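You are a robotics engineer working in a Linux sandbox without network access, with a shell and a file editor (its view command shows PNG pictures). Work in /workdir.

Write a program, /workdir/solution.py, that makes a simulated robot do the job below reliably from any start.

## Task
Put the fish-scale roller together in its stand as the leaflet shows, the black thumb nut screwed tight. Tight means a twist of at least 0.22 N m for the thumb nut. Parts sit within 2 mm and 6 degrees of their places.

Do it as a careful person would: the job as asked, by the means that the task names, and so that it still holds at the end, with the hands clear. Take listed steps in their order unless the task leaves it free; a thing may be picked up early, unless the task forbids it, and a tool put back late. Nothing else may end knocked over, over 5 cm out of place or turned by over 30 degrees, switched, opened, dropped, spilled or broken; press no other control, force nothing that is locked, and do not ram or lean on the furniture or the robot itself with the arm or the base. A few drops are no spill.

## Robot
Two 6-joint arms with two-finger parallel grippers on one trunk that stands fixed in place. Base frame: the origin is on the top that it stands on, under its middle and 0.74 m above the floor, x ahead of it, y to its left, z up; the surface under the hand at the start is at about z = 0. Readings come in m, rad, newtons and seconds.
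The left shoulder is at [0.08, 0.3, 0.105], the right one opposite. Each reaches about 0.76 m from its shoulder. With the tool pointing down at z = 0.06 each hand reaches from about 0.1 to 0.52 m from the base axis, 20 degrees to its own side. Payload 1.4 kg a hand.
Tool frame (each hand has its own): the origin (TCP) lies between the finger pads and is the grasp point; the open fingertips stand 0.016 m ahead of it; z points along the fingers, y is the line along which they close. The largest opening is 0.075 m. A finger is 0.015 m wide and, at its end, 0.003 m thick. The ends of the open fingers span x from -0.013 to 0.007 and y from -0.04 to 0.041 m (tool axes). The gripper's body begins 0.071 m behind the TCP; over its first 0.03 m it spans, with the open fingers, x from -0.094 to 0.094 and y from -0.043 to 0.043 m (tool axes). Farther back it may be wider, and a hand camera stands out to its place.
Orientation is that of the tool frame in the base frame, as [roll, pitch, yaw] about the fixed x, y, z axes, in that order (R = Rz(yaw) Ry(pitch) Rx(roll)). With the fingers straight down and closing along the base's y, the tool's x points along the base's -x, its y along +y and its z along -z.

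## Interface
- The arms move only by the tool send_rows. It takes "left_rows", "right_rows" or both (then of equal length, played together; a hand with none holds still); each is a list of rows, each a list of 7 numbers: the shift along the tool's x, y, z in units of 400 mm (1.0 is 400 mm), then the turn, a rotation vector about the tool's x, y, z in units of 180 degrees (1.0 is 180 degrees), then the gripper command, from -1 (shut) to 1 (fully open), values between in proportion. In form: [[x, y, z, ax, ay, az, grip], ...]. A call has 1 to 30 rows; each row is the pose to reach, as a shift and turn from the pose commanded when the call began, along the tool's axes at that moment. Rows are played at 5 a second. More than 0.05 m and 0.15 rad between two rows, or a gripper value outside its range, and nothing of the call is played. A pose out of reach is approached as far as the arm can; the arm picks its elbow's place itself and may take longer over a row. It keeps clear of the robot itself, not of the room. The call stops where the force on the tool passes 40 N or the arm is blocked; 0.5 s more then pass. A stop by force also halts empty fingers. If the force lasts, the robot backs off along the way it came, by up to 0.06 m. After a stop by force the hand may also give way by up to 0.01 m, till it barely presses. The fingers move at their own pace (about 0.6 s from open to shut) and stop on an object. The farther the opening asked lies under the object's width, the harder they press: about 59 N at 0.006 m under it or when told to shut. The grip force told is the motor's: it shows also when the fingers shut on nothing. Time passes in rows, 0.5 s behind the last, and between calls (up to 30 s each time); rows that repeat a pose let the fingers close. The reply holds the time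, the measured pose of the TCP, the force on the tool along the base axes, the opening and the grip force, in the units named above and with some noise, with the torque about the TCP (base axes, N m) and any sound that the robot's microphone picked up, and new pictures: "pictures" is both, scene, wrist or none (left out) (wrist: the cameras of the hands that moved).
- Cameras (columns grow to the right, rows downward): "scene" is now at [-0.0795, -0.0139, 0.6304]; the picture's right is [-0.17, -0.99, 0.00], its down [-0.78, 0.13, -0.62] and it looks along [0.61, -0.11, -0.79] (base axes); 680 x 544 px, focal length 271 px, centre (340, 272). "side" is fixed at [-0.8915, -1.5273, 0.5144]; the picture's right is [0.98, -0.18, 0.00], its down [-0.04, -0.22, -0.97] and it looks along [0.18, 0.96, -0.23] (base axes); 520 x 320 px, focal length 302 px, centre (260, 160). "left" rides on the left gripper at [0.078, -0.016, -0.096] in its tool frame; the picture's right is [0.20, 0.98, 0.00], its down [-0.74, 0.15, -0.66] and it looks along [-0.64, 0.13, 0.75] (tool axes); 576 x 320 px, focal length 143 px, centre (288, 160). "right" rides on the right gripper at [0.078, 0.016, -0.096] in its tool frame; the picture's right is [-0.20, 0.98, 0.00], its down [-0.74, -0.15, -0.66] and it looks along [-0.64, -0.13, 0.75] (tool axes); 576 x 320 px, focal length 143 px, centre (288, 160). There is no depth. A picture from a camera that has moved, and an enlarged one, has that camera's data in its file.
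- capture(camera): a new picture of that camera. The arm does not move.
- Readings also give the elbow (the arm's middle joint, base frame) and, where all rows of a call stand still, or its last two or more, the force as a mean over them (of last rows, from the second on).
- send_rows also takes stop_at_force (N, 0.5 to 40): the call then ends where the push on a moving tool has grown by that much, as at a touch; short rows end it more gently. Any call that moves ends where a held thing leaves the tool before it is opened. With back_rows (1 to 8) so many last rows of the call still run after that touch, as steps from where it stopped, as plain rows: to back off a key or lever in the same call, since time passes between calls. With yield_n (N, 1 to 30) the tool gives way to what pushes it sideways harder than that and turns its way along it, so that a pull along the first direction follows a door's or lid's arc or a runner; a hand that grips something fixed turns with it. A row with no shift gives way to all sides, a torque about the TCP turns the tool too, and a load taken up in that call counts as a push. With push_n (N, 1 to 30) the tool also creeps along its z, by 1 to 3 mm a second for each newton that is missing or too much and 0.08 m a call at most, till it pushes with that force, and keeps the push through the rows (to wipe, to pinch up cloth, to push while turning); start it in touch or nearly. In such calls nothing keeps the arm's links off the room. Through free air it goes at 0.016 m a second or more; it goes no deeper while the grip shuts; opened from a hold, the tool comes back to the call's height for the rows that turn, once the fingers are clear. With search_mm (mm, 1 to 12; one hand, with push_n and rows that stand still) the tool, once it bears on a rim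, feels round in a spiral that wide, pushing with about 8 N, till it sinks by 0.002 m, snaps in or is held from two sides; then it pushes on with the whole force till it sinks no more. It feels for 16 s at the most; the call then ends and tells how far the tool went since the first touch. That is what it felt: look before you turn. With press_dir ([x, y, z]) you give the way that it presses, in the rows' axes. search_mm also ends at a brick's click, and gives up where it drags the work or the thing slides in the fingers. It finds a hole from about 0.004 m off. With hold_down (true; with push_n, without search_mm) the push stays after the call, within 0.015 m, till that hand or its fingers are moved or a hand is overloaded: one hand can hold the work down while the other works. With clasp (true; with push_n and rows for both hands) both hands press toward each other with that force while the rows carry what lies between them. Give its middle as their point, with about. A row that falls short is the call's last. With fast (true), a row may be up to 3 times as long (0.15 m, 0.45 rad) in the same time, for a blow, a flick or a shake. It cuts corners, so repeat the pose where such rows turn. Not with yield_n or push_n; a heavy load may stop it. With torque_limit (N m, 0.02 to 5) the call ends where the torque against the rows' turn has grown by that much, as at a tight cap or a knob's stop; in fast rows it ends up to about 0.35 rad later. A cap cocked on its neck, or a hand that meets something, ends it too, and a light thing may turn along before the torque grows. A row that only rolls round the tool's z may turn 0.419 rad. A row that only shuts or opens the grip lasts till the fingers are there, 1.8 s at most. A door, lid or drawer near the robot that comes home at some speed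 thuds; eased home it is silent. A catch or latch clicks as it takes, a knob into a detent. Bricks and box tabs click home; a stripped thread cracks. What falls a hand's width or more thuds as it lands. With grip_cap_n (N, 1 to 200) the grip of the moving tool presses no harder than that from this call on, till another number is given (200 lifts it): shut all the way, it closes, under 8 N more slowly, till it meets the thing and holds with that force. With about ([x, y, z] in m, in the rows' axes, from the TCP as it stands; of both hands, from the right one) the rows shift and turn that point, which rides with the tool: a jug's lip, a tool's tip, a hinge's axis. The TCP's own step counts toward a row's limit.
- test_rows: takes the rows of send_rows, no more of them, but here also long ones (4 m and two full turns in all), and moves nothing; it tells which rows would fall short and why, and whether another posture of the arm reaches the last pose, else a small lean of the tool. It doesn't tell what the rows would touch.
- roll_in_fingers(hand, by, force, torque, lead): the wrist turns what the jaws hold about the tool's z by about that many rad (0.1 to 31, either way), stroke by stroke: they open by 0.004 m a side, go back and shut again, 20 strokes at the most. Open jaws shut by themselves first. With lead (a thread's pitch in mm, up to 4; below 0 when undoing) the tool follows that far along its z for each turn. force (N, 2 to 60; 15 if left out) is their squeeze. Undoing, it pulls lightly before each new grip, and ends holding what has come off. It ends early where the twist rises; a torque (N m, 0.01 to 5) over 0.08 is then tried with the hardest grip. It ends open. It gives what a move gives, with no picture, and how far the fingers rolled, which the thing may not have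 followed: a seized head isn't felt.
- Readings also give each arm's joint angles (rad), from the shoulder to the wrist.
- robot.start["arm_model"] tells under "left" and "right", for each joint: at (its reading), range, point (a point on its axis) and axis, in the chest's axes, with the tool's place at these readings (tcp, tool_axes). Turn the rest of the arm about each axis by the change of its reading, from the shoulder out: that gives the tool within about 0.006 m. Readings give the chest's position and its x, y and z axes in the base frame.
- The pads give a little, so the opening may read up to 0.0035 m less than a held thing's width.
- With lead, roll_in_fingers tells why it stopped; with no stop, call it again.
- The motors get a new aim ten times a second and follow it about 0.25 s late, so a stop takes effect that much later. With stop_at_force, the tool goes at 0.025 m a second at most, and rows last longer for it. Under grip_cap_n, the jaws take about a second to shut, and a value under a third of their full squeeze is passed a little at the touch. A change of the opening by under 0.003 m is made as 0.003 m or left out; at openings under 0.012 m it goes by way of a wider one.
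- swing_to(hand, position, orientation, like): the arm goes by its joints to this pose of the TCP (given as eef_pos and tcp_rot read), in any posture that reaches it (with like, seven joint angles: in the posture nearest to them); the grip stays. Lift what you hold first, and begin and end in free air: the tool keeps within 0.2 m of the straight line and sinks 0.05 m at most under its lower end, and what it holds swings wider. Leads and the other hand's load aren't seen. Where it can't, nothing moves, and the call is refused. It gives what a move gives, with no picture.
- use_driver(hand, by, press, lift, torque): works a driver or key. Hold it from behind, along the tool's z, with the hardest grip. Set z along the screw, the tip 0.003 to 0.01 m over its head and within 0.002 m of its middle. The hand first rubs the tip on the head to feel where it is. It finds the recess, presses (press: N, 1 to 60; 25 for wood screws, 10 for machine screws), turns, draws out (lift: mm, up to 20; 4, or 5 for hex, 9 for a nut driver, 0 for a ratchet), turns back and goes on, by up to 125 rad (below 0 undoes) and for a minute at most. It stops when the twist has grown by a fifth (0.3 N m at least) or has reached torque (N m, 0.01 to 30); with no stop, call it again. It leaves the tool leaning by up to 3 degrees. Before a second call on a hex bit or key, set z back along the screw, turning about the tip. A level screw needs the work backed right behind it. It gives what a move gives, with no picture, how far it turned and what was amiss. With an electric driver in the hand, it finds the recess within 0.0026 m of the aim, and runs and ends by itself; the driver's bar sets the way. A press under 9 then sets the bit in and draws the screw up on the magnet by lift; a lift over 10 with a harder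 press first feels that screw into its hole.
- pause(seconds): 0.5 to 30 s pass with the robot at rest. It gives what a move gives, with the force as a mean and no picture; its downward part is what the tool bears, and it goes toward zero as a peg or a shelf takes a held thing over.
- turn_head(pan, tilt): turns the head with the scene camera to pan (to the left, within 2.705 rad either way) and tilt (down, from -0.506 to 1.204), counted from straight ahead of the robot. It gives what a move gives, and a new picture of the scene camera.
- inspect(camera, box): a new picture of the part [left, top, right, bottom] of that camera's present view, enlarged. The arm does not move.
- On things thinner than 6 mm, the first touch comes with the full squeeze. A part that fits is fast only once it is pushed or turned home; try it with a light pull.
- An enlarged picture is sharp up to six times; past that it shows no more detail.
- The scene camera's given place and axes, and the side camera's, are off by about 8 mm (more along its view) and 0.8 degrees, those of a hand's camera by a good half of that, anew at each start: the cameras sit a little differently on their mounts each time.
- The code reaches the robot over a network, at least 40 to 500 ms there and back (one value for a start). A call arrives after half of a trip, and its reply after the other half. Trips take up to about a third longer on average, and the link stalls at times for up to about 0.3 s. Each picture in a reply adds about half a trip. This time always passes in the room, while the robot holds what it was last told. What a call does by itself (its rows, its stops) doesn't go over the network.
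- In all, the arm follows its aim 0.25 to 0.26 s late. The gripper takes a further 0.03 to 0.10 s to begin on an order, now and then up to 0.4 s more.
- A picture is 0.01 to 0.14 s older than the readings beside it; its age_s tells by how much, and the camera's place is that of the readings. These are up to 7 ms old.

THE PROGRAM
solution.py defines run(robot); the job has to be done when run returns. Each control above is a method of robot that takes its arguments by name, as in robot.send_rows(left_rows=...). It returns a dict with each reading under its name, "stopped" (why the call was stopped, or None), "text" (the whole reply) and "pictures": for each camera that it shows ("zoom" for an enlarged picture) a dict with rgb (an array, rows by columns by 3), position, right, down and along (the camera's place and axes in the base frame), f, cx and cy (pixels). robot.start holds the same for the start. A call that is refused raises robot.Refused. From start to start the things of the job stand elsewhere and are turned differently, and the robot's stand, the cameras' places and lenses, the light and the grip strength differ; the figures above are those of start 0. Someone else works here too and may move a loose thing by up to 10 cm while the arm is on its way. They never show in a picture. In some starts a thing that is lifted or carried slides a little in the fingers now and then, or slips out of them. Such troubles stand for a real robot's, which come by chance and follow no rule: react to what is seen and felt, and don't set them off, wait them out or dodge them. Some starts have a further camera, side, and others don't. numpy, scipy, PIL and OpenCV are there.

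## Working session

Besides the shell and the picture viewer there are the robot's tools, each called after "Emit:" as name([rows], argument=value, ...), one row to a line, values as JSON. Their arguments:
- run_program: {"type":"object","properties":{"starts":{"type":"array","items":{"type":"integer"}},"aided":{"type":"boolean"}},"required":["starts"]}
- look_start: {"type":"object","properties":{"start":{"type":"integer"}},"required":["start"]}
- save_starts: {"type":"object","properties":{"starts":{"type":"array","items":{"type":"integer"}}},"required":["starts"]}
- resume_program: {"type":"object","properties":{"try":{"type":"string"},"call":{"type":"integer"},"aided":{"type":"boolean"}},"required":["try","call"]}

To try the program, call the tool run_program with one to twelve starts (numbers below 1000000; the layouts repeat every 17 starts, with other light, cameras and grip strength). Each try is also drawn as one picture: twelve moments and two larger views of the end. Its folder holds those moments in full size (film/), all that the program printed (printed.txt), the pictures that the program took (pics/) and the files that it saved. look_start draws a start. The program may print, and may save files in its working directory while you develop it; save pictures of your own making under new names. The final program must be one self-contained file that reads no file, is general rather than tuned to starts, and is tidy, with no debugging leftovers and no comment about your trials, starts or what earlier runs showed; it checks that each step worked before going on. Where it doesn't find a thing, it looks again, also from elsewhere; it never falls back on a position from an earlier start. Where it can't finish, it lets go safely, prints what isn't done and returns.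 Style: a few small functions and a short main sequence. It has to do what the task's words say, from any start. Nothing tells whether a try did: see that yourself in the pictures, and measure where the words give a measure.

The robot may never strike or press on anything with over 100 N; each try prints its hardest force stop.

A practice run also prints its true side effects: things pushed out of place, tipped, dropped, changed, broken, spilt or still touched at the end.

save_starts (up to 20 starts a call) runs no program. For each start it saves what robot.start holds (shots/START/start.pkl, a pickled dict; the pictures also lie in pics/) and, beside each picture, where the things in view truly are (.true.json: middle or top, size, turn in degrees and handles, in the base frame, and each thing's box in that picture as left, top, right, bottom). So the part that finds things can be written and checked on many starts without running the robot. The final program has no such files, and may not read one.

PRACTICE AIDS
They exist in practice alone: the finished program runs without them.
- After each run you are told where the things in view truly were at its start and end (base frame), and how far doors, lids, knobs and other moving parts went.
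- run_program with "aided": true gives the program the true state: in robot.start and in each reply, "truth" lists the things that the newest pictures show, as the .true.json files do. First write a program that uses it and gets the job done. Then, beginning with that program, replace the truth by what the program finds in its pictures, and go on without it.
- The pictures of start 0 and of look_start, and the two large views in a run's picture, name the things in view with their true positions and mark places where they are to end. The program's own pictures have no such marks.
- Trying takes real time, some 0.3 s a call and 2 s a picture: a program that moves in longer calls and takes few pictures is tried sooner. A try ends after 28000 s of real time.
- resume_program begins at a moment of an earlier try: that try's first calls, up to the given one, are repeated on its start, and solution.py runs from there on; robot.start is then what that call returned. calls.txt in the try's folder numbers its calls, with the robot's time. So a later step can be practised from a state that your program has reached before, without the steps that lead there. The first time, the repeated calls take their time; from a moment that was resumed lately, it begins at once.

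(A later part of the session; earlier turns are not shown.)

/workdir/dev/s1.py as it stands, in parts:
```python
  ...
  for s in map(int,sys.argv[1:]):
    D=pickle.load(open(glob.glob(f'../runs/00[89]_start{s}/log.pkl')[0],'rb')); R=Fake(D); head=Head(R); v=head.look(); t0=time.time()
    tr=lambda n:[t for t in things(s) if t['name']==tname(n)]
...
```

Emit:
run_program(starts=[0,1,2,3,4,5,6,7,8], aided=true)

```text
start 0: the program ran to its end; ended at 10 s after 16 calls; force stops 0; side effects: none; picture: runs/012_start0/film.png
truly, at the start (base frame, m): roller stand middle [0.311, 0.22, 0.023], turned -114.0 degrees; roller handle middle [0.484, -0.083, 0.086], turned -97.0 degrees; stitch disc middle [0.35, -0.19, 0.022], turned -95.0 degrees; narrow spacer middle [0.295, -0.08, 0.023], turned -95.0 degrees; scale drum middle [0.207, -0.1, 0.021], turned 101.0 degrees; wide spacer middle [0.173, -0.02, 0.016], turned -167.0 degrees; stitch disc middle [0.36, -0.085, 0.022], turned -95.0 degrees; thumb nut middle [0.216, -0.232, 0.019], turned 117.0 degrees; roller pan middle [0.334, -0.143, 0.016], turned -95.0 degrees; leaflet middle [0.651, 0.102, 0.133], turned -83.0 degrees; sprinkles jar middle [0.301, -0.608, 0.035], turned -93.0 degrees; garnish pan middle [0.503, -0.132, -0.247], turned -88.0 degrees
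truly, at the end (base frame, m): roller stand middle [0.311, 0.22, 0.023], turned -114.0 degrees; roller handle middle [0.484, -0.083, 0.086], turned -97.0 degrees; stitch disc middle [0.35, -0.19, 0.022], turned -95.0 degrees; narrow spacer middle [0.295, -0.08, 0.023], turned -95.0 degrees; scale drum middle [0.207, -0.1, 0.021], turned 101.0 degrees; wide spacer middle [0.173, -0.02, 0.016], turned -167.0 degrees; stitch disc middle [0.36, -0.085, 0.022], turned -95.0 degrees; thumb nut middle [0.216, -0.232, 0.019], turned 117.0 degrees; sprinkles jar middle [0.301, -0.608, 0.035], turned -93.0 degrees; roller pan middle [0.334, -0.143, 0.016], turned -95.0 degrees

start 1: the program ran to its end; ended at 12 s after 16 calls; force stops 0; side effects: none; picture: runs/012_start1/film.png
truly, at the start (base frame, m): roller stand middle [0.148, 0.059, 0.023], turned -76.0 degrees; roller handle middle [0.504, -0.048, 0.086], turned 19.0 degrees; stitch disc middle [0.439, -0.174, 0.022], turned -59.0 degrees; narrow spacer middle [0.33, -0.117, 0.023], turned -59.0 degrees; scale drum middle [0.184, -0.141, 0.013], turned 140.0 degrees; wide spacer middle [0.307, -0.328, 0.016], turned 132.0 degrees; stitch disc middle [0.386, -0.084, 0.022], turned -59.0 degrees; thumb nut middle [0.244, -0.327, 0.01], turned 10.0 degrees; leaflet middle [0.475, 0.32, 0.133], turned -59.0 degrees; roller pan middle [0.399, -0.146, 0.016], turned -59.0 degrees; sprinkles jar middle [0.568, -0.604, 0.035], turned -64.0 degrees; pond cake middle [0.348, 0.185, -0.221], turned -59.0 degrees; garnish pan middle [0.512, -0.09, -0.247], turned -59.0 degrees
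truly, at the end (base frame, m): roller stand middle [0.148, 0.059, 0.023], turned -76.0 degrees; roller handle middle [0.504, -0.048, 0.086], turned 19.0 degrees; stitch disc middle [0.439, -0.174, 0.022], turned -59.0 degrees; narrow spacer middle [0.33, -0.117, 0.023], turned -59.0 degrees; scale drum middle [0.184, -0.141, 0.013], turned 140.0 degrees; wide spacer middle [0.307, -0.328, 0.016], turned 132.0 degrees; stitch disc middle [0.386, -0.084, 0.022], turned -59.0 degrees; thumb nut middle [0.244, -0.327, 0.01], turned 10.0 degrees; leaflet middle [0.475, 0.32, 0.133], turned -59.0 degrees; sprinkles jar middle [0.568, -0.604, 0.035], turned -64.0 degrees

start 2: the program ran to its end; ended at 14 s after 16 calls; force stops 0; side effects: none; picture: runs/012_start2/film.png
truly, at the start (base frame, m): roller stand middle [0.223, 0.208, 0.023], turned 0.0 degrees; roller handle middle [0.542, -0.137, 0.017], turned 1.0 degrees; stitch disc middle [0.348, -0.202, 0.022], turned -89.0 degrees; narrow spacer middle [0.282, -0.098, 0.023], turned -89.0 degrees; scale drum middle [0.148, -0.214, 0.02], turned -71.0 degrees; wide spacer middle [0.133, -0.146, 0.008], turned 171.0 degrees; stitch disc middle [0.347, -0.097, 0.022], turned -89.0 degrees; thumb nut middle [0.114, -0.074, 0.01], turned 81.0 degrees; roller pan middle [0.327, -0.157, 0.016], turned -89.0 degrees; leaflet middle [0.621, 0.152, 0.133], turned -87.0 degrees; sprinkles jar middle [0.243, -0.638, 0.035], turned -94.0 degrees
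truly, at the end (base frame, m): roller stand middle [0.223, 0.208, 0.023], turned 0.0 degrees; roller handle middle [0.542, -0.137, 0.017], turned 1.0 degrees; stitch disc middle [0.348, -0.202, 0.022], turned -89.0 degrees; narrow spacer middle [0.282, -0.098, 0.023], turned -89.0 degrees; scale drum middle [0.148, -0.214, 0.02], turned -71.0 degrees; wide spacer middle [0.133, -0.146, 0.008], turned 171.0 degrees; stitch disc middle [0.347, -0.097, 0.022], turned -89.0 degrees; thumb nut middle [0.114, -0.074, 0.01], turned 81.0 degrees; sprinkles jar middle [0.243, -0.638, 0.035], turned -94.0 degrees; roller pan middle [0.327, -0.157, 0.016], turned -89.0 degrees

start 3: the program ran to its end; ended at 10 s after 16 calls; force stops 0; side effects: none; picture: runs/012_start3/film.png
truly, at the start (base frame, m): roller stand middle [0.221, 0.172, 0.023], turned -23.0 degrees; roller handle middle [0.566, 0.039, 0.016], turned 13.0 degrees; stitch disc middle [0.388, -0.12, 0.022], turned -77.0 degrees; narrow spacer middle [0.301, -0.032, 0.023], turned -77.0 degrees; scale drum middle [0.24, -0.245, 0.02], turned -5.0 degrees; wide spacer middle [0.293, -0.2, 0.02], turned 100.0 degrees; stitch disc middle [0.364, -0.017, 0.022], turned -77.0 degrees; thumb nut middle [0.131, -0.034, 0.01], turned -49.0 degrees; leaflet middle [0.58, 0.273, 0.133], turned -79.0 degrees; roller pan middle [0.358, -0.08, 0.016], turned -77.0 degrees; sprinkles jar middle [0.379, -0.568, 0.035], turned -82.0 degrees; pond cake middle [0.41, 0.25, -0.221], turned -77.0 degrees; garnish pan middle [0.482, -0.062, -0.247], turned -77.0 degrees
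truly, at the end (base frame, m): roller stand middle [0.221, 0.172, 0.023], turned -23.0 degrees; roller handle middle [0.566, 0.039, 0.016], turned 13.0 degrees; stitch disc middle [0.388, -0.12, 0.022], turned -77.0 degrees; narrow spacer middle [0.301, -0.032, 0.023], turned -77.0 degrees; scale drum middle [0.24, -0.245, 0.02], turned -5.0 degrees; wide spacer middle [0.293, -0.2, 0.02], turned 100.0 degrees; stitch disc middle [0.364, -0.017, 0.022], turned -77.0 degrees; thumb nut middle [0.131, -0.034, 0.01], turned -49.0 degrees; sprinkles jar middle [0.379, -0.568, 0.035], turned -82.0 degrees

start 4: the program ran to its end; ended at 13 s after 16 calls; force stops 0; side effects: none; picture: runs/012_start4/film.png
truly, at the start (base frame, m): roller stand middle [0.221, 0.152, 0.023], turned 113.0 degrees; roller handle middle [0.463, 0.019, 0.09], turned 47.0 degrees; stitch disc middle [0.365, -0.124, 0.022], turned -89.0 degrees; narrow spacer middle [0.298, -0.02, 0.023], turned -89.0 degrees; scale drum middle [0.233, -0.095, 0.026], turned 52.0 degrees; wide spacer middle [0.165, -0.117, 0.008], turned 128.0 degrees; stitch disc middle [0.363, -0.019, 0.022], turned -89.0 degrees; thumb nut middle [0.197, -0.217, 0.01], turned 50.0 degrees; roller pan middle [0.344, -0.08, 0.016], turned -89.0 degrees; leaflet middle [0.626, 0.145, 0.133], turned -78.0 degrees; sprinkles jar middle [0.331, -0.574, 0.035], turned -88.0 degrees; pond cake middle [0.451, 0.235, -0.221], turned -83.0 degrees; garnish pan middle [0.489, -0.082, -0.247], turned -83.0 degrees
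truly, at the end (base frame, m): roller stand middle [0.221, 0.152, 0.023], turned 113.0 degrees; roller handle middle [0.463, 0.019, 0.09], turned 47.0 degrees; stitch disc middle [0.365, -0.124, 0.022], turned -89.0 degrees; narrow spacer middle [0.298, -0.02, 0.023], turned -89.0 degrees; scale drum middle [0.233, -0.095, 0.026], turned 52.0 degrees; wide spacer middle [0.165, -0.117, 0.008], turned 128.0 degrees; stitch disc middle [0.363, -0.019, 0.022], turned -89.0 degrees; thumb nut middle [0.197, -0.217, 0.01], turned 50.0 degrees; sprinkles jar middle [0.331, -0.574, 0.035], turned -88.0 degrees

start 5: the program ran to its end; ended at 14 s after 16 calls; force stops 0; side effects: none; picture: runs/012_start5/film.png
truly, at the start (base frame, m): roller stand middle [0.219, 0.135, 0.023], turned -97.0 degrees; roller handle middle [0.421, -0.1, 0.09], turned -124.0 degrees; stitch disc middle [0.346, -0.235, 0.022], turned -96.0 degrees; narrow spacer middle [0.292, -0.124, 0.023], turned -96.0 degrees; scale drum middle [0.141, -0.068, 0.013], turned -143.0 degrees; wide spacer middle [0.128, -0.166, 0.008], turned -53.0 degrees; stitch disc middle [0.357, -0.13, 0.022], turned -96.0 degrees; thumb nut middle [0.187, -0.187, 0.019], turned 56.0 degrees; roller pan middle [0.331, -0.188, 0.016], turned -96.0 degrees; leaflet middle [0.654, 0.135, 0.133], turned -102.0 degrees; sprinkles jar middle [0.19, -0.656, 0.035], turned -101.0 degrees
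truly, at the end (base frame, m): roller stand middle [0.219, 0.135, 0.023], turned -97.0 degrees; roller handle middle [0.421, -0.1, 0.09], turned -124.0 degrees; stitch disc middle [0.346, -0.235, 0.022], turned -96.0 degrees; narrow spacer middle [0.292, -0.124, 0.023], turned -96.0 degrees; scale drum middle [0.141, -0.068, 0.013], turned -143.0 degrees; wide spacer middle [0.128, -0.166, 0.008], turned -53.0 degrees; stitch disc middle [0.357, -0.13, 0.022], turned -96.0 degrees; thumb nut middle [0.187, -0.187, 0.019], turned 56.0 degrees; sprinkles jar middle [0.19, -0.656, 0.035], turned -101.0 degrees; roller pan middle [0.331, -0.188, 0.016], turned -96.0 degrees

start 6: the program ran to its end; ended at 12 s after 16 calls; force stops 0; side effects: none; picture: runs/012_start6/film.png
truly, at the start (base frame, m): roller stand middle [0.263, 0.157, 0.023], turned 11.0 degrees; roller handle middle [0.392, -0.167, 0.09], turned 62.0 degrees; stitch disc middle [0.332, -0.166, 0.022], turned -83.0 degrees; narrow spacer middle [0.254, -0.071, 0.023], turned -83.0 degrees; scale drum middle [0.139, -0.184, 0.022], turned 73.0 degrees; wide spacer middle [0.127, -0.093, 0.015], turned -122.0 degrees; stitch disc middle [0.318, -0.062, 0.022], turned -83.0 degrees; thumb nut middle [0.22, -0.22, 0.018], turned 64.0 degrees; roller pan middle [0.306, -0.124, 0.016], turned -83.0 degrees; leaflet middle [0.601, 0.12, 0.133], turned -84.0 degrees; sprinkles jar middle [0.295, -0.635, 0.035], turned -91.0 degrees
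truly, at the end (base frame, m): roller stand middle [0.263, 0.157, 0.023], turned 11.0 degrees; roller handle middle [0.392, -0.167, 0.09], turned 62.0 degrees; stitch disc middle [0.332, -0.166, 0.022], turned -83.0 degrees; narrow spacer middle [0.254, -0.071, 0.023], turned -83.0 degrees; scale drum middle [0.139, -0.184, 0.022], turned 73.0 degrees; wide spacer middle [0.127, -0.093, 0.015], turned -122.0 degrees; stitch disc middle [0.318, -0.062, 0.022], turned -83.0 degrees; thumb nut middle [0.22, -0.22, 0.018], turned 64.0 degrees; sprinkles jar middle [0.295, -0.635, 0.035], turned -91.0 degrees; roller pan middle [0.306, -0.124, 0.016], turned -83.0 degrees

start 7: the program ran to its end; ended at 12 s after 16 calls; force stops 0; side effects: none; picture: runs/012_start7/film.png
truly, at the start (base frame, m): roller stand middle [0.223, 0.312, 0.023], turned -105.0 degrees; roller handle middle [0.553, -0.165, 0.016], turned -87.0 degrees; stitch disc middle [0.349, -0.136, 0.022], turned -90.0 degrees; narrow spacer middle [0.284, -0.031, 0.023], turned -90.0 degrees; scale drum middle [0.267, -0.14, 0.021], turned -111.0 degrees; wide spacer middle [0.129, -0.084, 0.008], turned -107.0 degrees; stitch disc middle [0.349, -0.031, 0.022], turned -90.0 degrees; thumb nut middle [0.272, -0.221, 0.014], turned 138.0 degrees; leaflet middle [0.607, 0.191, 0.133], turned -88.0 degrees; roller pan middle [0.329, -0.091, 0.016], turned -90.0 degrees; sprinkles jar middle [0.24, -0.571, 0.035], turned -95.0 degrees; garnish pan middle [0.454, -0.101, -0.247], turned -90.0 degrees
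truly, at the end (base frame, m): roller stand middle [0.223, 0.312, 0.023], turned -105.0 degrees; roller handle middle [0.553, -0.165, 0.016], turned -87.0 degrees; stitch disc middle [0.349, -0.136, 0.022], turned -90.0 degrees; narrow spacer middle [0.284, -0.031, 0.023], turned -90.0 degrees; scale drum middle [0.267, -0.14, 0.021], turned -111.0 degrees; wide spacer middle [0.129, -0.084, 0.008], turned -107.0 degrees; stitch disc middle [0.349, -0.031, 0.022], turned -90.0 degrees; thumb nut middle [0.272, -0.221, 0.014], turned 138.0 degrees; sprinkles jar middle [0.24, -0.571, 0.035], turned -95.0 degrees

start 8: the program ran to its end; ended at 13 s after 16 calls; force stops 0; side effects: none; picture: runs/012_start8/film.png
truly, at the start (base frame, m): roller stand middle [0.334, 0.237, 0.023], turned -152.0 degrees; roller handle middle [0.548, -0.076, 0.055], turned -99.0 degrees; stitch disc middle [0.365, -0.174, 0.022], turned -95.0 degrees; narrow spacer middle [0.309, -0.064, 0.023], turned -95.0 degrees; scale drum middle [0.189, -0.132, 0.027], turned 174.0 degrees; wide spacer middle [0.239, -0.223, 0.019], turned -151.0 degrees; stitch disc middle [0.374, -0.069, 0.022], turned -95.0 degrees; thumb nut middle [0.123, -0.094, 0.01], turned -64.0 degrees; roller pan middle [0.349, -0.127, 0.016], turned -95.0 degrees; sprinkles jar middle [0.194, -0.564, 0.035], turned -103.0 degrees; leaflet middle [0.685, 0.059, 0.133], turned -98.0 degrees; pond cake middle [0.521, 0.186, -0.221], turned -98.0 degrees; garnish pan middle [0.475, -0.13, -0.247], turned -98.0 degrees
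truly, at the end (base frame, m): roller stand middle [0.334, 0.237, 0.023], turned -152.0 degrees; roller handle middle [0.548, -0.076, 0.055], turned -99.0 degrees; stitch disc middle [0.365, -0.174, 0.022], turned -95.0 degrees; narrow spacer middle [0.309, -0.064, 0.023], turned -95.0 degrees; scale drum middle [0.189, -0.132, 0.027], turned 174.0 degrees; wide spacer middle [0.239, -0.223, 0.019], turned -151.0 degrees; stitch disc middle [0.374, -0.069, 0.022], turned -95.0 degrees; thumb nut middle [0.123, -0.094, 0.01], turned -64.0 degrees; sprinkles jar middle [0.194, -0.564, 0.035], turned -103.0 degrees; roller pan middle [0.349, -0.127, 0.016], turned -95.0 degrees
```

Emit:
run_program(starts=[9,10,11,12,13,14,15,16], aided=true)

```text
start 9: the program ran to its end; ended at 11 s after 16 calls; force stops 0; side effects: none; picture: runs/013_start9/film.png
truly, at the start (base frame, m): roller stand middle [0.332, 0.243, 0.023], turned 180.0 degrees; roller handle middle [0.449, -0.015, 0.086], turned 134.0 degrees; stitch disc middle [0.298, -0.121, 0.022], turned -104.0 degrees; narrow spacer middle [0.261, -0.003, 0.023], turned -104.0 degrees; scale drum middle [0.232, -0.067, 0.021], turned 50.0 degrees; wide spacer middle [0.151, -0.116, 0.016], turned 143.0 degrees; stitch disc middle [0.324, -0.019, 0.022], turned -104.0 degrees; thumb nut middle [0.219, -0.153, 0.019], turned 173.0 degrees; roller pan middle [0.29, -0.072, 0.016], turned -104.0 degrees; leaflet middle [0.658, 0.105, 0.133], turned -96.0 degrees; sprinkles jar middle [0.157, -0.563, 0.035], turned -105.0 degrees; garnish pan middle [0.452, -0.139, -0.247], turned -100.0 degrees
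truly, at the end (base frame, m): roller stand middle [0.332, 0.243, 0.023], turned 180.0 degrees; roller handle middle [0.449, -0.015, 0.086], turned 134.0 degrees; stitch disc middle [0.298, -0.121, 0.022], turned -104.0 degrees; narrow spacer middle [0.261, -0.003, 0.023], turned -104.0 degrees; scale drum middle [0.232, -0.067, 0.021], turned 50.0 degrees; wide spacer middle [0.151, -0.116, 0.016], turned 143.0 degrees; stitch disc middle [0.324, -0.019, 0.022], turned -104.0 degrees; thumb nut middle [0.219, -0.153, 0.019], turned 173.0 degrees; sprinkles jar middle [0.157, -0.563, 0.035], turned -105.0 degrees

start 10: the program ran to its end; ended at 13 s after 16 calls; force stops 0; side effects: none; picture: runs/013_start10/film.png
truly, at the start (base frame, m): roller stand middle [0.193, 0.142, 0.023], turned -158.0 degrees; roller handle middle [0.46, -0.087, 0.086], turned -84.0 degrees; stitch disc middle [0.321, -0.157, 0.022], turned -102.0 degrees; narrow spacer middle [0.278, -0.041, 0.023], turned -102.0 degrees; scale drum middle [0.232, -0.152, 0.021], turned 119.0 degrees; wide spacer middle [0.118, -0.036, 0.008], turned 1.0 degrees; stitch disc middle [0.342, -0.054, 0.022], turned -102.0 degrees; thumb nut middle [0.094, -0.118, 0.01], turned 55.0 degrees; roller pan middle [0.31, -0.109, 0.016], turned -102.0 degrees; leaflet middle [0.656, 0.178, 0.133], turned -101.0 degrees; sprinkles jar middle [0.125, -0.561, 0.035], turned -107.0 degrees; pond cake middle [0.495, 0.169, -0.221], turned -102.0 degrees; garnish pan middle [0.43, -0.144, -0.247], turned -102.0 degrees; fin pan middle [0.56, 0.483, -0.226], turned -102.0 degrees
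truly, at the end (base frame, m): roller stand middle [0.193, 0.142, 0.023], turned -158.0 degrees; roller handle middle [0.46, -0.087, 0.086], turned -84.0 degrees; stitch disc middle [0.321, -0.157, 0.022], turned -102.0 degrees; narrow spacer middle [0.278, -0.041, 0.023], turned -102.0 degrees; scale drum middle [0.232, -0.152, 0.021], turned 119.0 degrees; wide spacer middle [0.118, -0.036, 0.008], turned 1.0 degrees; stitch disc middle [0.342, -0.054, 0.022], turned -102.0 degrees; thumb nut middle [0.094, -0.118, 0.01], turned 55.0 degrees; sprinkles jar middle [0.125, -0.561, 0.035], turned -107.0 degrees; roller pan middle [0.31, -0.109, 0.016], turned -102.0 degrees

start 11: the program ran to its end; ended at 11 s after 16 calls; force stops 0; side effects: none; picture: runs/013_start11/film.png
truly, at the start (base frame, m): roller stand middle [0.282, 0.282, 0.023], turned -125.0 degrees; roller handle middle [0.269, -0.155, 0.09], turned -101.0 degrees; stitch disc middle [0.333, -0.154, 0.022], turned -99.0 degrees; narrow spacer middle [0.285, -0.04, 0.023], turned -99.0 degrees; scale drum middle [0.143, -0.033, 0.013], turned 68.0 degrees; wide spacer middle [0.141, -0.202, 0.017], turned 143.0 degrees; stitch disc middle [0.349, -0.05, 0.022], turned -99.0 degrees; thumb nut middle [0.182, -0.116, 0.018], turned -3.0 degrees; roller pan middle [0.32, -0.106, 0.016], turned -99.0 degrees; leaflet middle [0.664, 0.11, 0.133], turned -98.0 degrees; sprinkles jar middle [0.155, -0.566, 0.035], turned -104.0 degrees
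truly, at the end (base frame, m): roller stand middle [0.282, 0.282, 0.023], turned -125.0 degrees; roller handle middle [0.269, -0.155, 0.09], turned -101.0 degrees; stitch disc middle [0.333, -0.154, 0.022], turned -99.0 degrees; narrow spacer middle [0.285, -0.04, 0.023], turned -99.0 degrees; scale drum middle [0.143, -0.033, 0.013], turned 68.0 degrees; wide spacer middle [0.141, -0.202, 0.017], turned 143.0 degrees; stitch disc middle [0.349, -0.05, 0.022], turned -99.0 degrees; thumb nut middle [0.182, -0.116, 0.018], turned -3.0 degrees; sprinkles jar middle [0.155, -0.566, 0.035], turned -104.0 degrees; roller pan middle [0.32, -0.106, 0.016], turned -99.0 degrees

start 12: the program ran to its end; ended at 14 s after 16 calls; force stops 0; side effects: none; picture: runs/013_start12/film.png
truly, at the start (base frame, m): roller stand middle [0.236, 0.151, 0.023], turned 143.0 degrees; roller handle middle [0.474, -0.135, 0.09], turned -168.0 degrees; stitch disc middle [0.387, -0.118, 0.022], turned -77.0 degrees; narrow spacer middle [0.3, -0.03, 0.023], turned -77.0 degrees; scale drum middle [0.194, -0.16, 0.021], turned 172.0 degrees; wide spacer middle [0.299, -0.171, 0.016], turned 10.0 degrees; stitch disc middle [0.364, -0.016, 0.022], turned -77.0 degrees; thumb nut middle [0.116, -0.077, 0.01], turned -142.0 degrees; leaflet middle [0.561, 0.307, 0.133], turned -78.0 degrees; roller pan middle [0.358, -0.079, 0.016], turned -77.0 degrees; sprinkles jar middle [0.375, -0.567, 0.035], turned -82.0 degrees
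truly, at the end (base frame, m): roller stand middle [0.236, 0.151, 0.023], turned 143.0 degrees; roller handle middle [0.474, -0.135, 0.09], turned -168.0 degrees; stitch disc middle [0.387, -0.118, 0.022], turned -77.0 degrees; narrow spacer middle [0.3, -0.03, 0.023], turned -77.0 degrees; scale drum middle [0.194, -0.16, 0.021], turned 172.0 degrees; wide spacer middle [0.299, -0.171, 0.016], turned 10.0 degrees; stitch disc middle [0.364, -0.016, 0.022], turned -77.0 degrees; thumb nut middle [0.116, -0.077, 0.01], turned -142.0 degrees; sprinkles jar middle [0.375, -0.567, 0.035], turned -82.0 degrees; leaflet middle [0.561, 0.307, 0.133], turned -78.0 degrees

start 13: the program ran to its end; ended at 10 s after 16 calls; force stops 0; side effects: none; picture: runs/013_start13/film.png
truly, at the start (base frame, m): roller stand middle [0.237, 0.145, 0.023], turned 48.0 degrees; roller handle middle [0.46, -0.227, 0.09], turned 78.0 degrees; stitch disc middle [0.357, -0.218, 0.022], turned -89.0 degrees; narrow spacer middle [0.29, -0.114, 0.023], turned -89.0 degrees; scale drum middle [0.195, -0.067, 0.027], turned 140.0 degrees; wide spacer middle [0.15, -0.283, 0.008], turned 7.0 degrees; stitch disc middle [0.355, -0.113, 0.022], turned -89.0 degrees; thumb nut middle [0.123, -0.146, 0.01], turned -103.0 degrees; roller pan middle [0.336, -0.173, 0.016], turned -89.0 degrees; leaflet middle [0.609, 0.181, 0.133], turned -95.0 degrees; garnish pan middle [0.461, -0.182, -0.247], turned -89.0 degrees; pond cake middle [0.457, 0.138, -0.221], turned -89.0 degrees; sprinkles jar middle [0.253, -0.655, 0.035], turned -94.0 degrees; fin pan middle [0.453, 0.458, -0.226], turned -89.0 degrees
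truly, at the end (base frame, m): roller stand middle [0.237, 0.145, 0.023], turned 48.0 degrees; roller handle middle [0.46, -0.227, 0.09], turned 78.0 degrees; stitch disc middle [0.357, -0.218, 0.022], turned -89.0 degrees; narrow spacer middle [0.29, -0.114, 0.023], turned -89.0 degrees; scale drum middle [0.195, -0.067, 0.027], turned 140.0 degrees; wide spacer middle [0.15, -0.283, 0.008], turned 7.0 degrees; stitch disc middle [0.355, -0.113, 0.022], turned -89.0 degrees; thumb nut middle [0.123, -0.146, 0.01], turned -103.0 degrees; sprinkles jar middle [0.253, -0.655, 0.035], turned -94.0 degrees; roller pan middle [0.336, -0.173, 0.016], turned -89.0 degrees

start 14: the program ran to its end; ended at 13 s after 16 calls; force stops 0; side effects: none; picture: runs/013_start14/film.png
truly, at the start (base frame, m): roller stand middle [0.235, 0.142, 0.023], turned 106.0 degrees; roller handle middle [0.469, -0.042, 0.086], turned -21.0 degrees; stitch disc middle [0.353, -0.116, 0.022], turned -86.0 degrees; narrow spacer middle [0.281, -0.016, 0.023], turned -86.0 degrees; scale drum middle [0.153, -0.115, 0.02], turned 118.0 degrees; wide spacer middle [0.254, -0.183, 0.019], turned -36.0 degrees; stitch disc middle [0.346, -0.011, 0.022], turned -86.0 degrees; thumb nut middle [0.288, -0.121, 0.018], turned -86.0 degrees; leaflet middle [0.624, 0.244, 0.133], turned -90.0 degrees; roller pan middle [0.33, -0.073, 0.016], turned -86.0 degrees; sprinkles jar middle [0.317, -0.589, 0.035], turned -92.0 degrees; garnish pan middle [0.504, -0.107, -0.247], turned -87.0 degrees
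truly, at the end (base frame, m): roller stand middle [0.235, 0.142, 0.023], turned 106.0 degrees; roller handle middle [0.469, -0.042, 0.086], turned -21.0 degrees; stitch disc middle [0.353, -0.116, 0.022], turned -86.0 degrees; narrow spacer middle [0.281, -0.016, 0.023], turned -86.0 degrees; scale drum middle [0.153, -0.115, 0.02], turned 118.0 degrees; wide spacer middle [0.254, -0.183, 0.019], turned -36.0 degrees; stitch disc middle [0.346, -0.011, 0.022], turned -86.0 degrees; thumb nut middle [0.288, -0.121, 0.018], turned -86.0 degrees; sprinkles jar middle [0.317, -0.589, 0.035], turned -92.0 degrees

start 15: the program ran to its end; ended at 11 s after 23 calls; force stops 0; side effects: none; picture: runs/013_start15/film.png
truly, at the start (base frame, m): roller stand middle [0.26, 0.172, 0.023], turned -64.0 degrees; roller handle middle [0.449, -0.144, 0.09], turned -18.0 degrees; stitch disc middle [0.352, -0.248, 0.022], turned -94.0 degrees; narrow spacer middle [0.294, -0.139, 0.023], turned -94.0 degrees; scale drum middle [0.181, -0.225, 0.026], turned -22.0 degrees; wide spacer middle [0.193, -0.325, 0.008], turned 55.0 degrees; stitch disc middle [0.358, -0.143, 0.022], turned -94.0 degrees; thumb nut middle [0.1, -0.123, 0.01], turned -147.0 degrees; roller pan middle [0.334, -0.201, 0.016], turned -94.0 degrees; leaflet middle [0.653, 0.084, 0.133], turned -92.0 degrees; sprinkles jar middle [0.213, -0.675, 0.035], turned -99.0 degrees
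truly, at the end (base frame, m): roller stand middle [0.26, 0.172, 0.023], turned -64.0 degrees; roller handle middle [0.449, -0.144, 0.09], turned -18.0 degrees; stitch disc middle [0.352, -0.248, 0.022], turned -94.0 degrees; narrow spacer middle [0.294, -0.139, 0.023], turned -94.0 degrees; scale drum middle [0.181, -0.225, 0.026], turned -22.0 degrees; wide spacer middle [0.193, -0.325, 0.008], turned 55.0 degrees; stitch disc middle [0.358, -0.143, 0.022], turned -94.0 degrees; thumb nut middle [0.1, -0.123, 0.01], turned -147.0 degrees; sprinkles jar middle [0.213, -0.675, 0.035], turned -99.0 degrees; roller pan middle [0.334, -0.201, 0.016], turned -94.0 degrees

start 16: the program ran to its end; ended at 10 s after 13 calls; force stops 0; side effects: none; picture: runs/013_start16/film.png
truly, at the start (base frame, m): roller stand middle [0.241, 0.12, 0.023], turned 55.0 degrees; roller handle middle [0.503, -0.119, 0.016], turned -4.0 degrees; stitch disc middle [0.297, -0.183, 0.022], turned -94.0 degrees; narrow spacer middle [0.239, -0.074, 0.023], turned -94.0 degrees; scale drum middle [0.078, -0.106, 0.013], turned 179.0 degrees; wide spacer middle [0.231, -0.13, 0.016], turned 113.0 degrees; stitch disc middle [0.304, -0.078, 0.022], turned -94.0 degrees; thumb nut middle [0.111, -0.037, 0.014], turned -30.0 degrees; roller pan middle [0.28, -0.137, 0.016], turned -94.0 degrees; leaflet middle [0.583, 0.113, 0.133], turned -93.0 degrees; sprinkles jar middle [0.157, -0.622, 0.035], turned -99.0 degrees
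truly, at the end (base frame, m): roller stand middle [0.241, 0.12, 0.023], turned 55.0 degrees; roller handle middle [0.503, -0.119, 0.016], turned -4.0 degrees; stitch disc middle [0.297, -0.183, 0.022], turned -94.0 degrees; narrow spacer middle [0.239, -0.074, 0.023], turned -94.0 degrees; scale drum middle [0.078, -0.106, 0.013], turned 179.0 degrees; wide spacer middle [0.231, -0.13, 0.016], turned 113.0 degrees; stitch disc middle [0.304, -0.078, 0.022], turned -94.0 degrees; thumb nut middle [0.111, -0.037, 0.014], turned -30.0 degrees; sprinkles jar middle [0.157, -0.622, 0.035], turned -99.0 degrees; roller pan middle [0.28, -0.137, 0.016], turned -94.0 degrees
```

```bash
cd /workdir/dev && sed -i 's/00\[89\]_start/01[23]_start/' s1.py && (OMP_NUM_THREADS=1 python3 s1.py 0 1 2 3 4 5 6 7 8 > o1 2>&1 & OMP_NUM_THREADS=1 python3 s1.py 9 10 11 12 13 14 15 16 > o2 2>&1; wait); cat o1 o2 | sed 's/0\./\./g'
```

```text
0 stand 1.00 1.00 pan .83 -0d 2 leaflet .40 84d 420 t13 | handle [.86 e8 t1/0] [.86 e4 t1/0] | disc [.95 e8 t0/0] [.95 e7 t0/0] x.28 x.34 | narrow [.94 e1 t0/0] | drum [.96 e2 t0/0] x.48 x.49 x.58 | wide x.72 [.98 e4 t17/33] x.65 x.50 | nut x.78 [.67 e2 t172/5] x.62 x.55 t21
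1 stand .78 1.00 pan .84 -1d 3 leaflet .76 -1d 5 t14 | handle [.80 e6 t1/0] [.78 e4 t1/0] x.00 x.00 | disc [.96 e8 t0/0] [.95 e5 t0/0] x.91 x.68 | narrow [.96 e2 t0/0] x.50 | drum [.97 e2 t0/0] x.49 x.51 x.44 | wide [.96 e3 t32/32] x.59 x.36 x.23 | nut x.56 [.67 e18 t1/0] x.55 x.00 t26
2 stand .65 1.00 pan .86 -1d 3 leaflet .74 -0d 3 t14 | handle [.75 e8 t96/99] [.73 e2 t97/99] x.00 | disc [.92 e5 t0/0] [.92 e6 t0/0] x.27 x.00 | narrow [.92 e2 t0/0] | drum [.95 e4 t22/22] x.46 x.33 x.40 | wide [.96 e2 t0/0] x.72 x.43 x.67 | nut [.86 e6 t1/0] x.73 x.73 x.60 t25
3 stand 1.00 1.00 pan .82 1d 3 leaflet .77 0d 4 t14 | handle [.76 e8 t99/98] [.76 e17 t99/98] x.00 x.00 | disc [.94 e7 t0/0] [.95 e7 t0/0] x.27 x.31 | narrow [.97 e1 t0/0] | drum [.94 e1 t22/22] x.45 x.54 x.45 | wide [.98 e1 t14/14] x.83 x.64 x.58 | nut [.83 e6 t2/0] x.77 x.08 x.76 t24
4 stand 1.00 1.00 pan .84 -0d 4 leaflet .70 -1d 6 t14 | handle [.82 e6 t1/0] [.81 e3 t1/0] | disc [.96 e7 t0/0] [.95 e7 t0/0] x.50 x.51 | narrow [.97 e3 t0/0] | drum [.97 e2 t14/14] x.46 x.43 x.62 | wide [.94 e3 t0/0] x.69 x.34 x.57 | nut [.63 e3 t173/0] x.61 x.78 x.54 t22
5 stand 1.00 1.00 pan .82 0d 3 leaflet .78 0d 4 t14 | handle [.84 e8 t1/0] [.81 e4 t1/0] x.00 | disc [.95 e8 t0/0] [.95 e9 t0/0] x.27 x.26 | narrow [.96 e3 t0/0] | drum [.98 e2 t1/0] x.31 x.42 x.24 | wide [.95 e3 t0/0] x.75 x.47 x.50 | nut x.72 [.62 e4 t169/5] x.57 x.57 t24
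6 stand 1.00 1.00 pan .78 1d 3 leaflet .80 0d 5 t14 | handle [.85 e4 t1/0] [.83 e3 t1/0] x.00 x.00 | disc [.92 e9 t0/0] [.94 e9 t0/0] x.34 x.76 | narrow [.95 e1 t0/0] | drum [.97 e3 t27/27] x.43 x.44 x.45 | wide x.56 [.94 e3 t30/30] x.50 x.39 | nut x.71 [.70 e3 t174/0] x.66 x.49 t25
7 stand 1.00 1.00 pan .91 0d 2 leaflet .80 0d 8 t14 | handle [.78 e12 t100/99] [.49 e22 t91/99] | disc [.95 e9 t0/0] [.94 e10 t0/0] x.24 x.67 | narrow [.96 e1 t0/0] | drum [.93 e2 t0/0] x.45 x.50 x.44 | wide [.95 e2 t0/0] x.69 x.45 x.74 | nut x.71 [.70 e12 t24/24] x.72 x.52 t21
8 stand 1.00 1.00 pan .84 0d 3 leaflet .40 90d 510 t13 | handle [.89 e31 t58/59] x.00 | disc [.95 e5 t0/0] [.91 e7 t0/0] x.85 x.66 | narrow [.95 e1 t0/0] | drum [.94 e2 t0/0] x.48 x.53 x.48 | wide [.95 e3 t28/28] x.68 x.45 x.56 | nut [.84 e7 t1/0] x.80 x.62 x.83 t21
9 stand 1.00 1.00 pan .82 -0d 1 leaflet .54 87d 537 t14 | handle [.86 e6 t1/0] [.84 e4 t1/0] | disc [.96 e8 t0/0] [.94 e11 t1/0] x.74 x.32 | narrow [.95 e3 t0/0] | drum [.96 e4 t0/0] x.43 x.52 x.55 | wide [.96 e4 t0/0] x.63 x.48 x.55 | nut [.60 e4 t11/4] x.75 x.75 x.64 t21
10 stand 1.00 1.00 pan .86 1d 2 leaflet .56 90d 599 t14 | handle [.83 e7 t1/0] [.84 e4 t1/0] x.00 | disc [.94 e10 t0/0] [.94 e8 t0/0] x.88 x.38 | narrow [.94 e2 t0/0] | drum [.95 e2 t0/0] x.49 x.33 x.52 | wide [.94 e2 t0/0] x.66 x.06 x.41 | nut x.65 [.85 e5 t2/0] x.50 x.55 t23
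11 stand .94 1.00 pan .73 -0d 3 leaflet .40 89d 522 t14 | handle [.80 e4 t1/0] | disc [.93 e6 t0/0] [.84 e5 t0/0] x.74 x.33 | narrow [.95 e1 t0/0] | drum [.93 e3 t1/0] x.45 x.47 x.39 | wide [.91 e3 t40/40] x.69 x.30 x.23 | nut [.62 e7 t3/0] x.59 x.77 x.45 t20
12 stand .95 1.00 pan .75 0d 3 leaflet .39 91d 482 t14 | handle [.82 e7 t1/0] [.84 e1 t1/0] | disc [.92 e6 t0/0] [.95 e6 t0/0] x.53 x.22 | narrow [.97 e1 t0/0] | drum [.99 e3 t24/24] x.38 x.37 x.38 | wide [.98 e3 t0/0] x.66 x.61 x.64 | nut [.90 e5 t1/0] x.78 x.09 x.54 t22
13 stand 1.00 1.00 pan .77 0d 2 leaflet .70 0d 5 t14 | handle [.83 e10 t1/0] [.83 e6 t2/0] | disc [.90 e9 t0/0] [.91 e6 t0/0] x.80 x.24 | narrow [.93 e3 t0/0] | drum [.95 e1 t0/0] x.33 x.43 x.43 | wide [.92 e3 t0/0] x.74 x.38 x.68 | nut x.76 [.67 e4 t3/0] x.72 x.34 t23
14 stand .94 1.00 pan .89 -0d 3 leaflet .74 -2d 6 t14 | handle [.83 e3 t1/0] [.83 e3 t1/0] x.00 | disc [.88 e8 t0/0] [.84 e6 t0/0] x.25 x.01 | narrow [.94 e1 t0/0] | drum [.96 e6 t22/21] x.33 x.40 x.44 | wide [.92 e2 t30/30] x.79 x.44 x.64 | nut [.61 e2 t173/0] x.58 x.74 x.54 t25
15 stand .57 1.00 pan .84 -0d 4 leaflet .74 -1d 4 t14 | handle [.78 e5 t1/0] [.80 e3 t0/0] x.00 | disc [.90 e6 t0/0] [.93 e6 t0/0] x.29 x.43 | narrow [.92 e3 t0/0] | drum [.90 e4 t14/14] x.43 x.50 x.44 | wide [.86 e4 t0/0] x.59 x.46 x.63 | nut x.65 [.88 e8 t1/0] x.55 x.16 t25
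16 stand 1.00 1.00 pan .83 -0d 3 leaflet .78 -0d 6 t14 | handle [.79 e11 t99/99] [.64 e9 t97/99] x.00 | disc [.96 e6 t0/0] [.96 e7 t0/0] x.29 x.52 | narrow x.50 [.97 e1 t0/0] | drum [.95 e2 t1/0] x.51 x.42 x.39 | wide [.96 e1 t0/0] x.84 x.54 x.55 | nut x.84 x.72 x.82 x.70 t23
```

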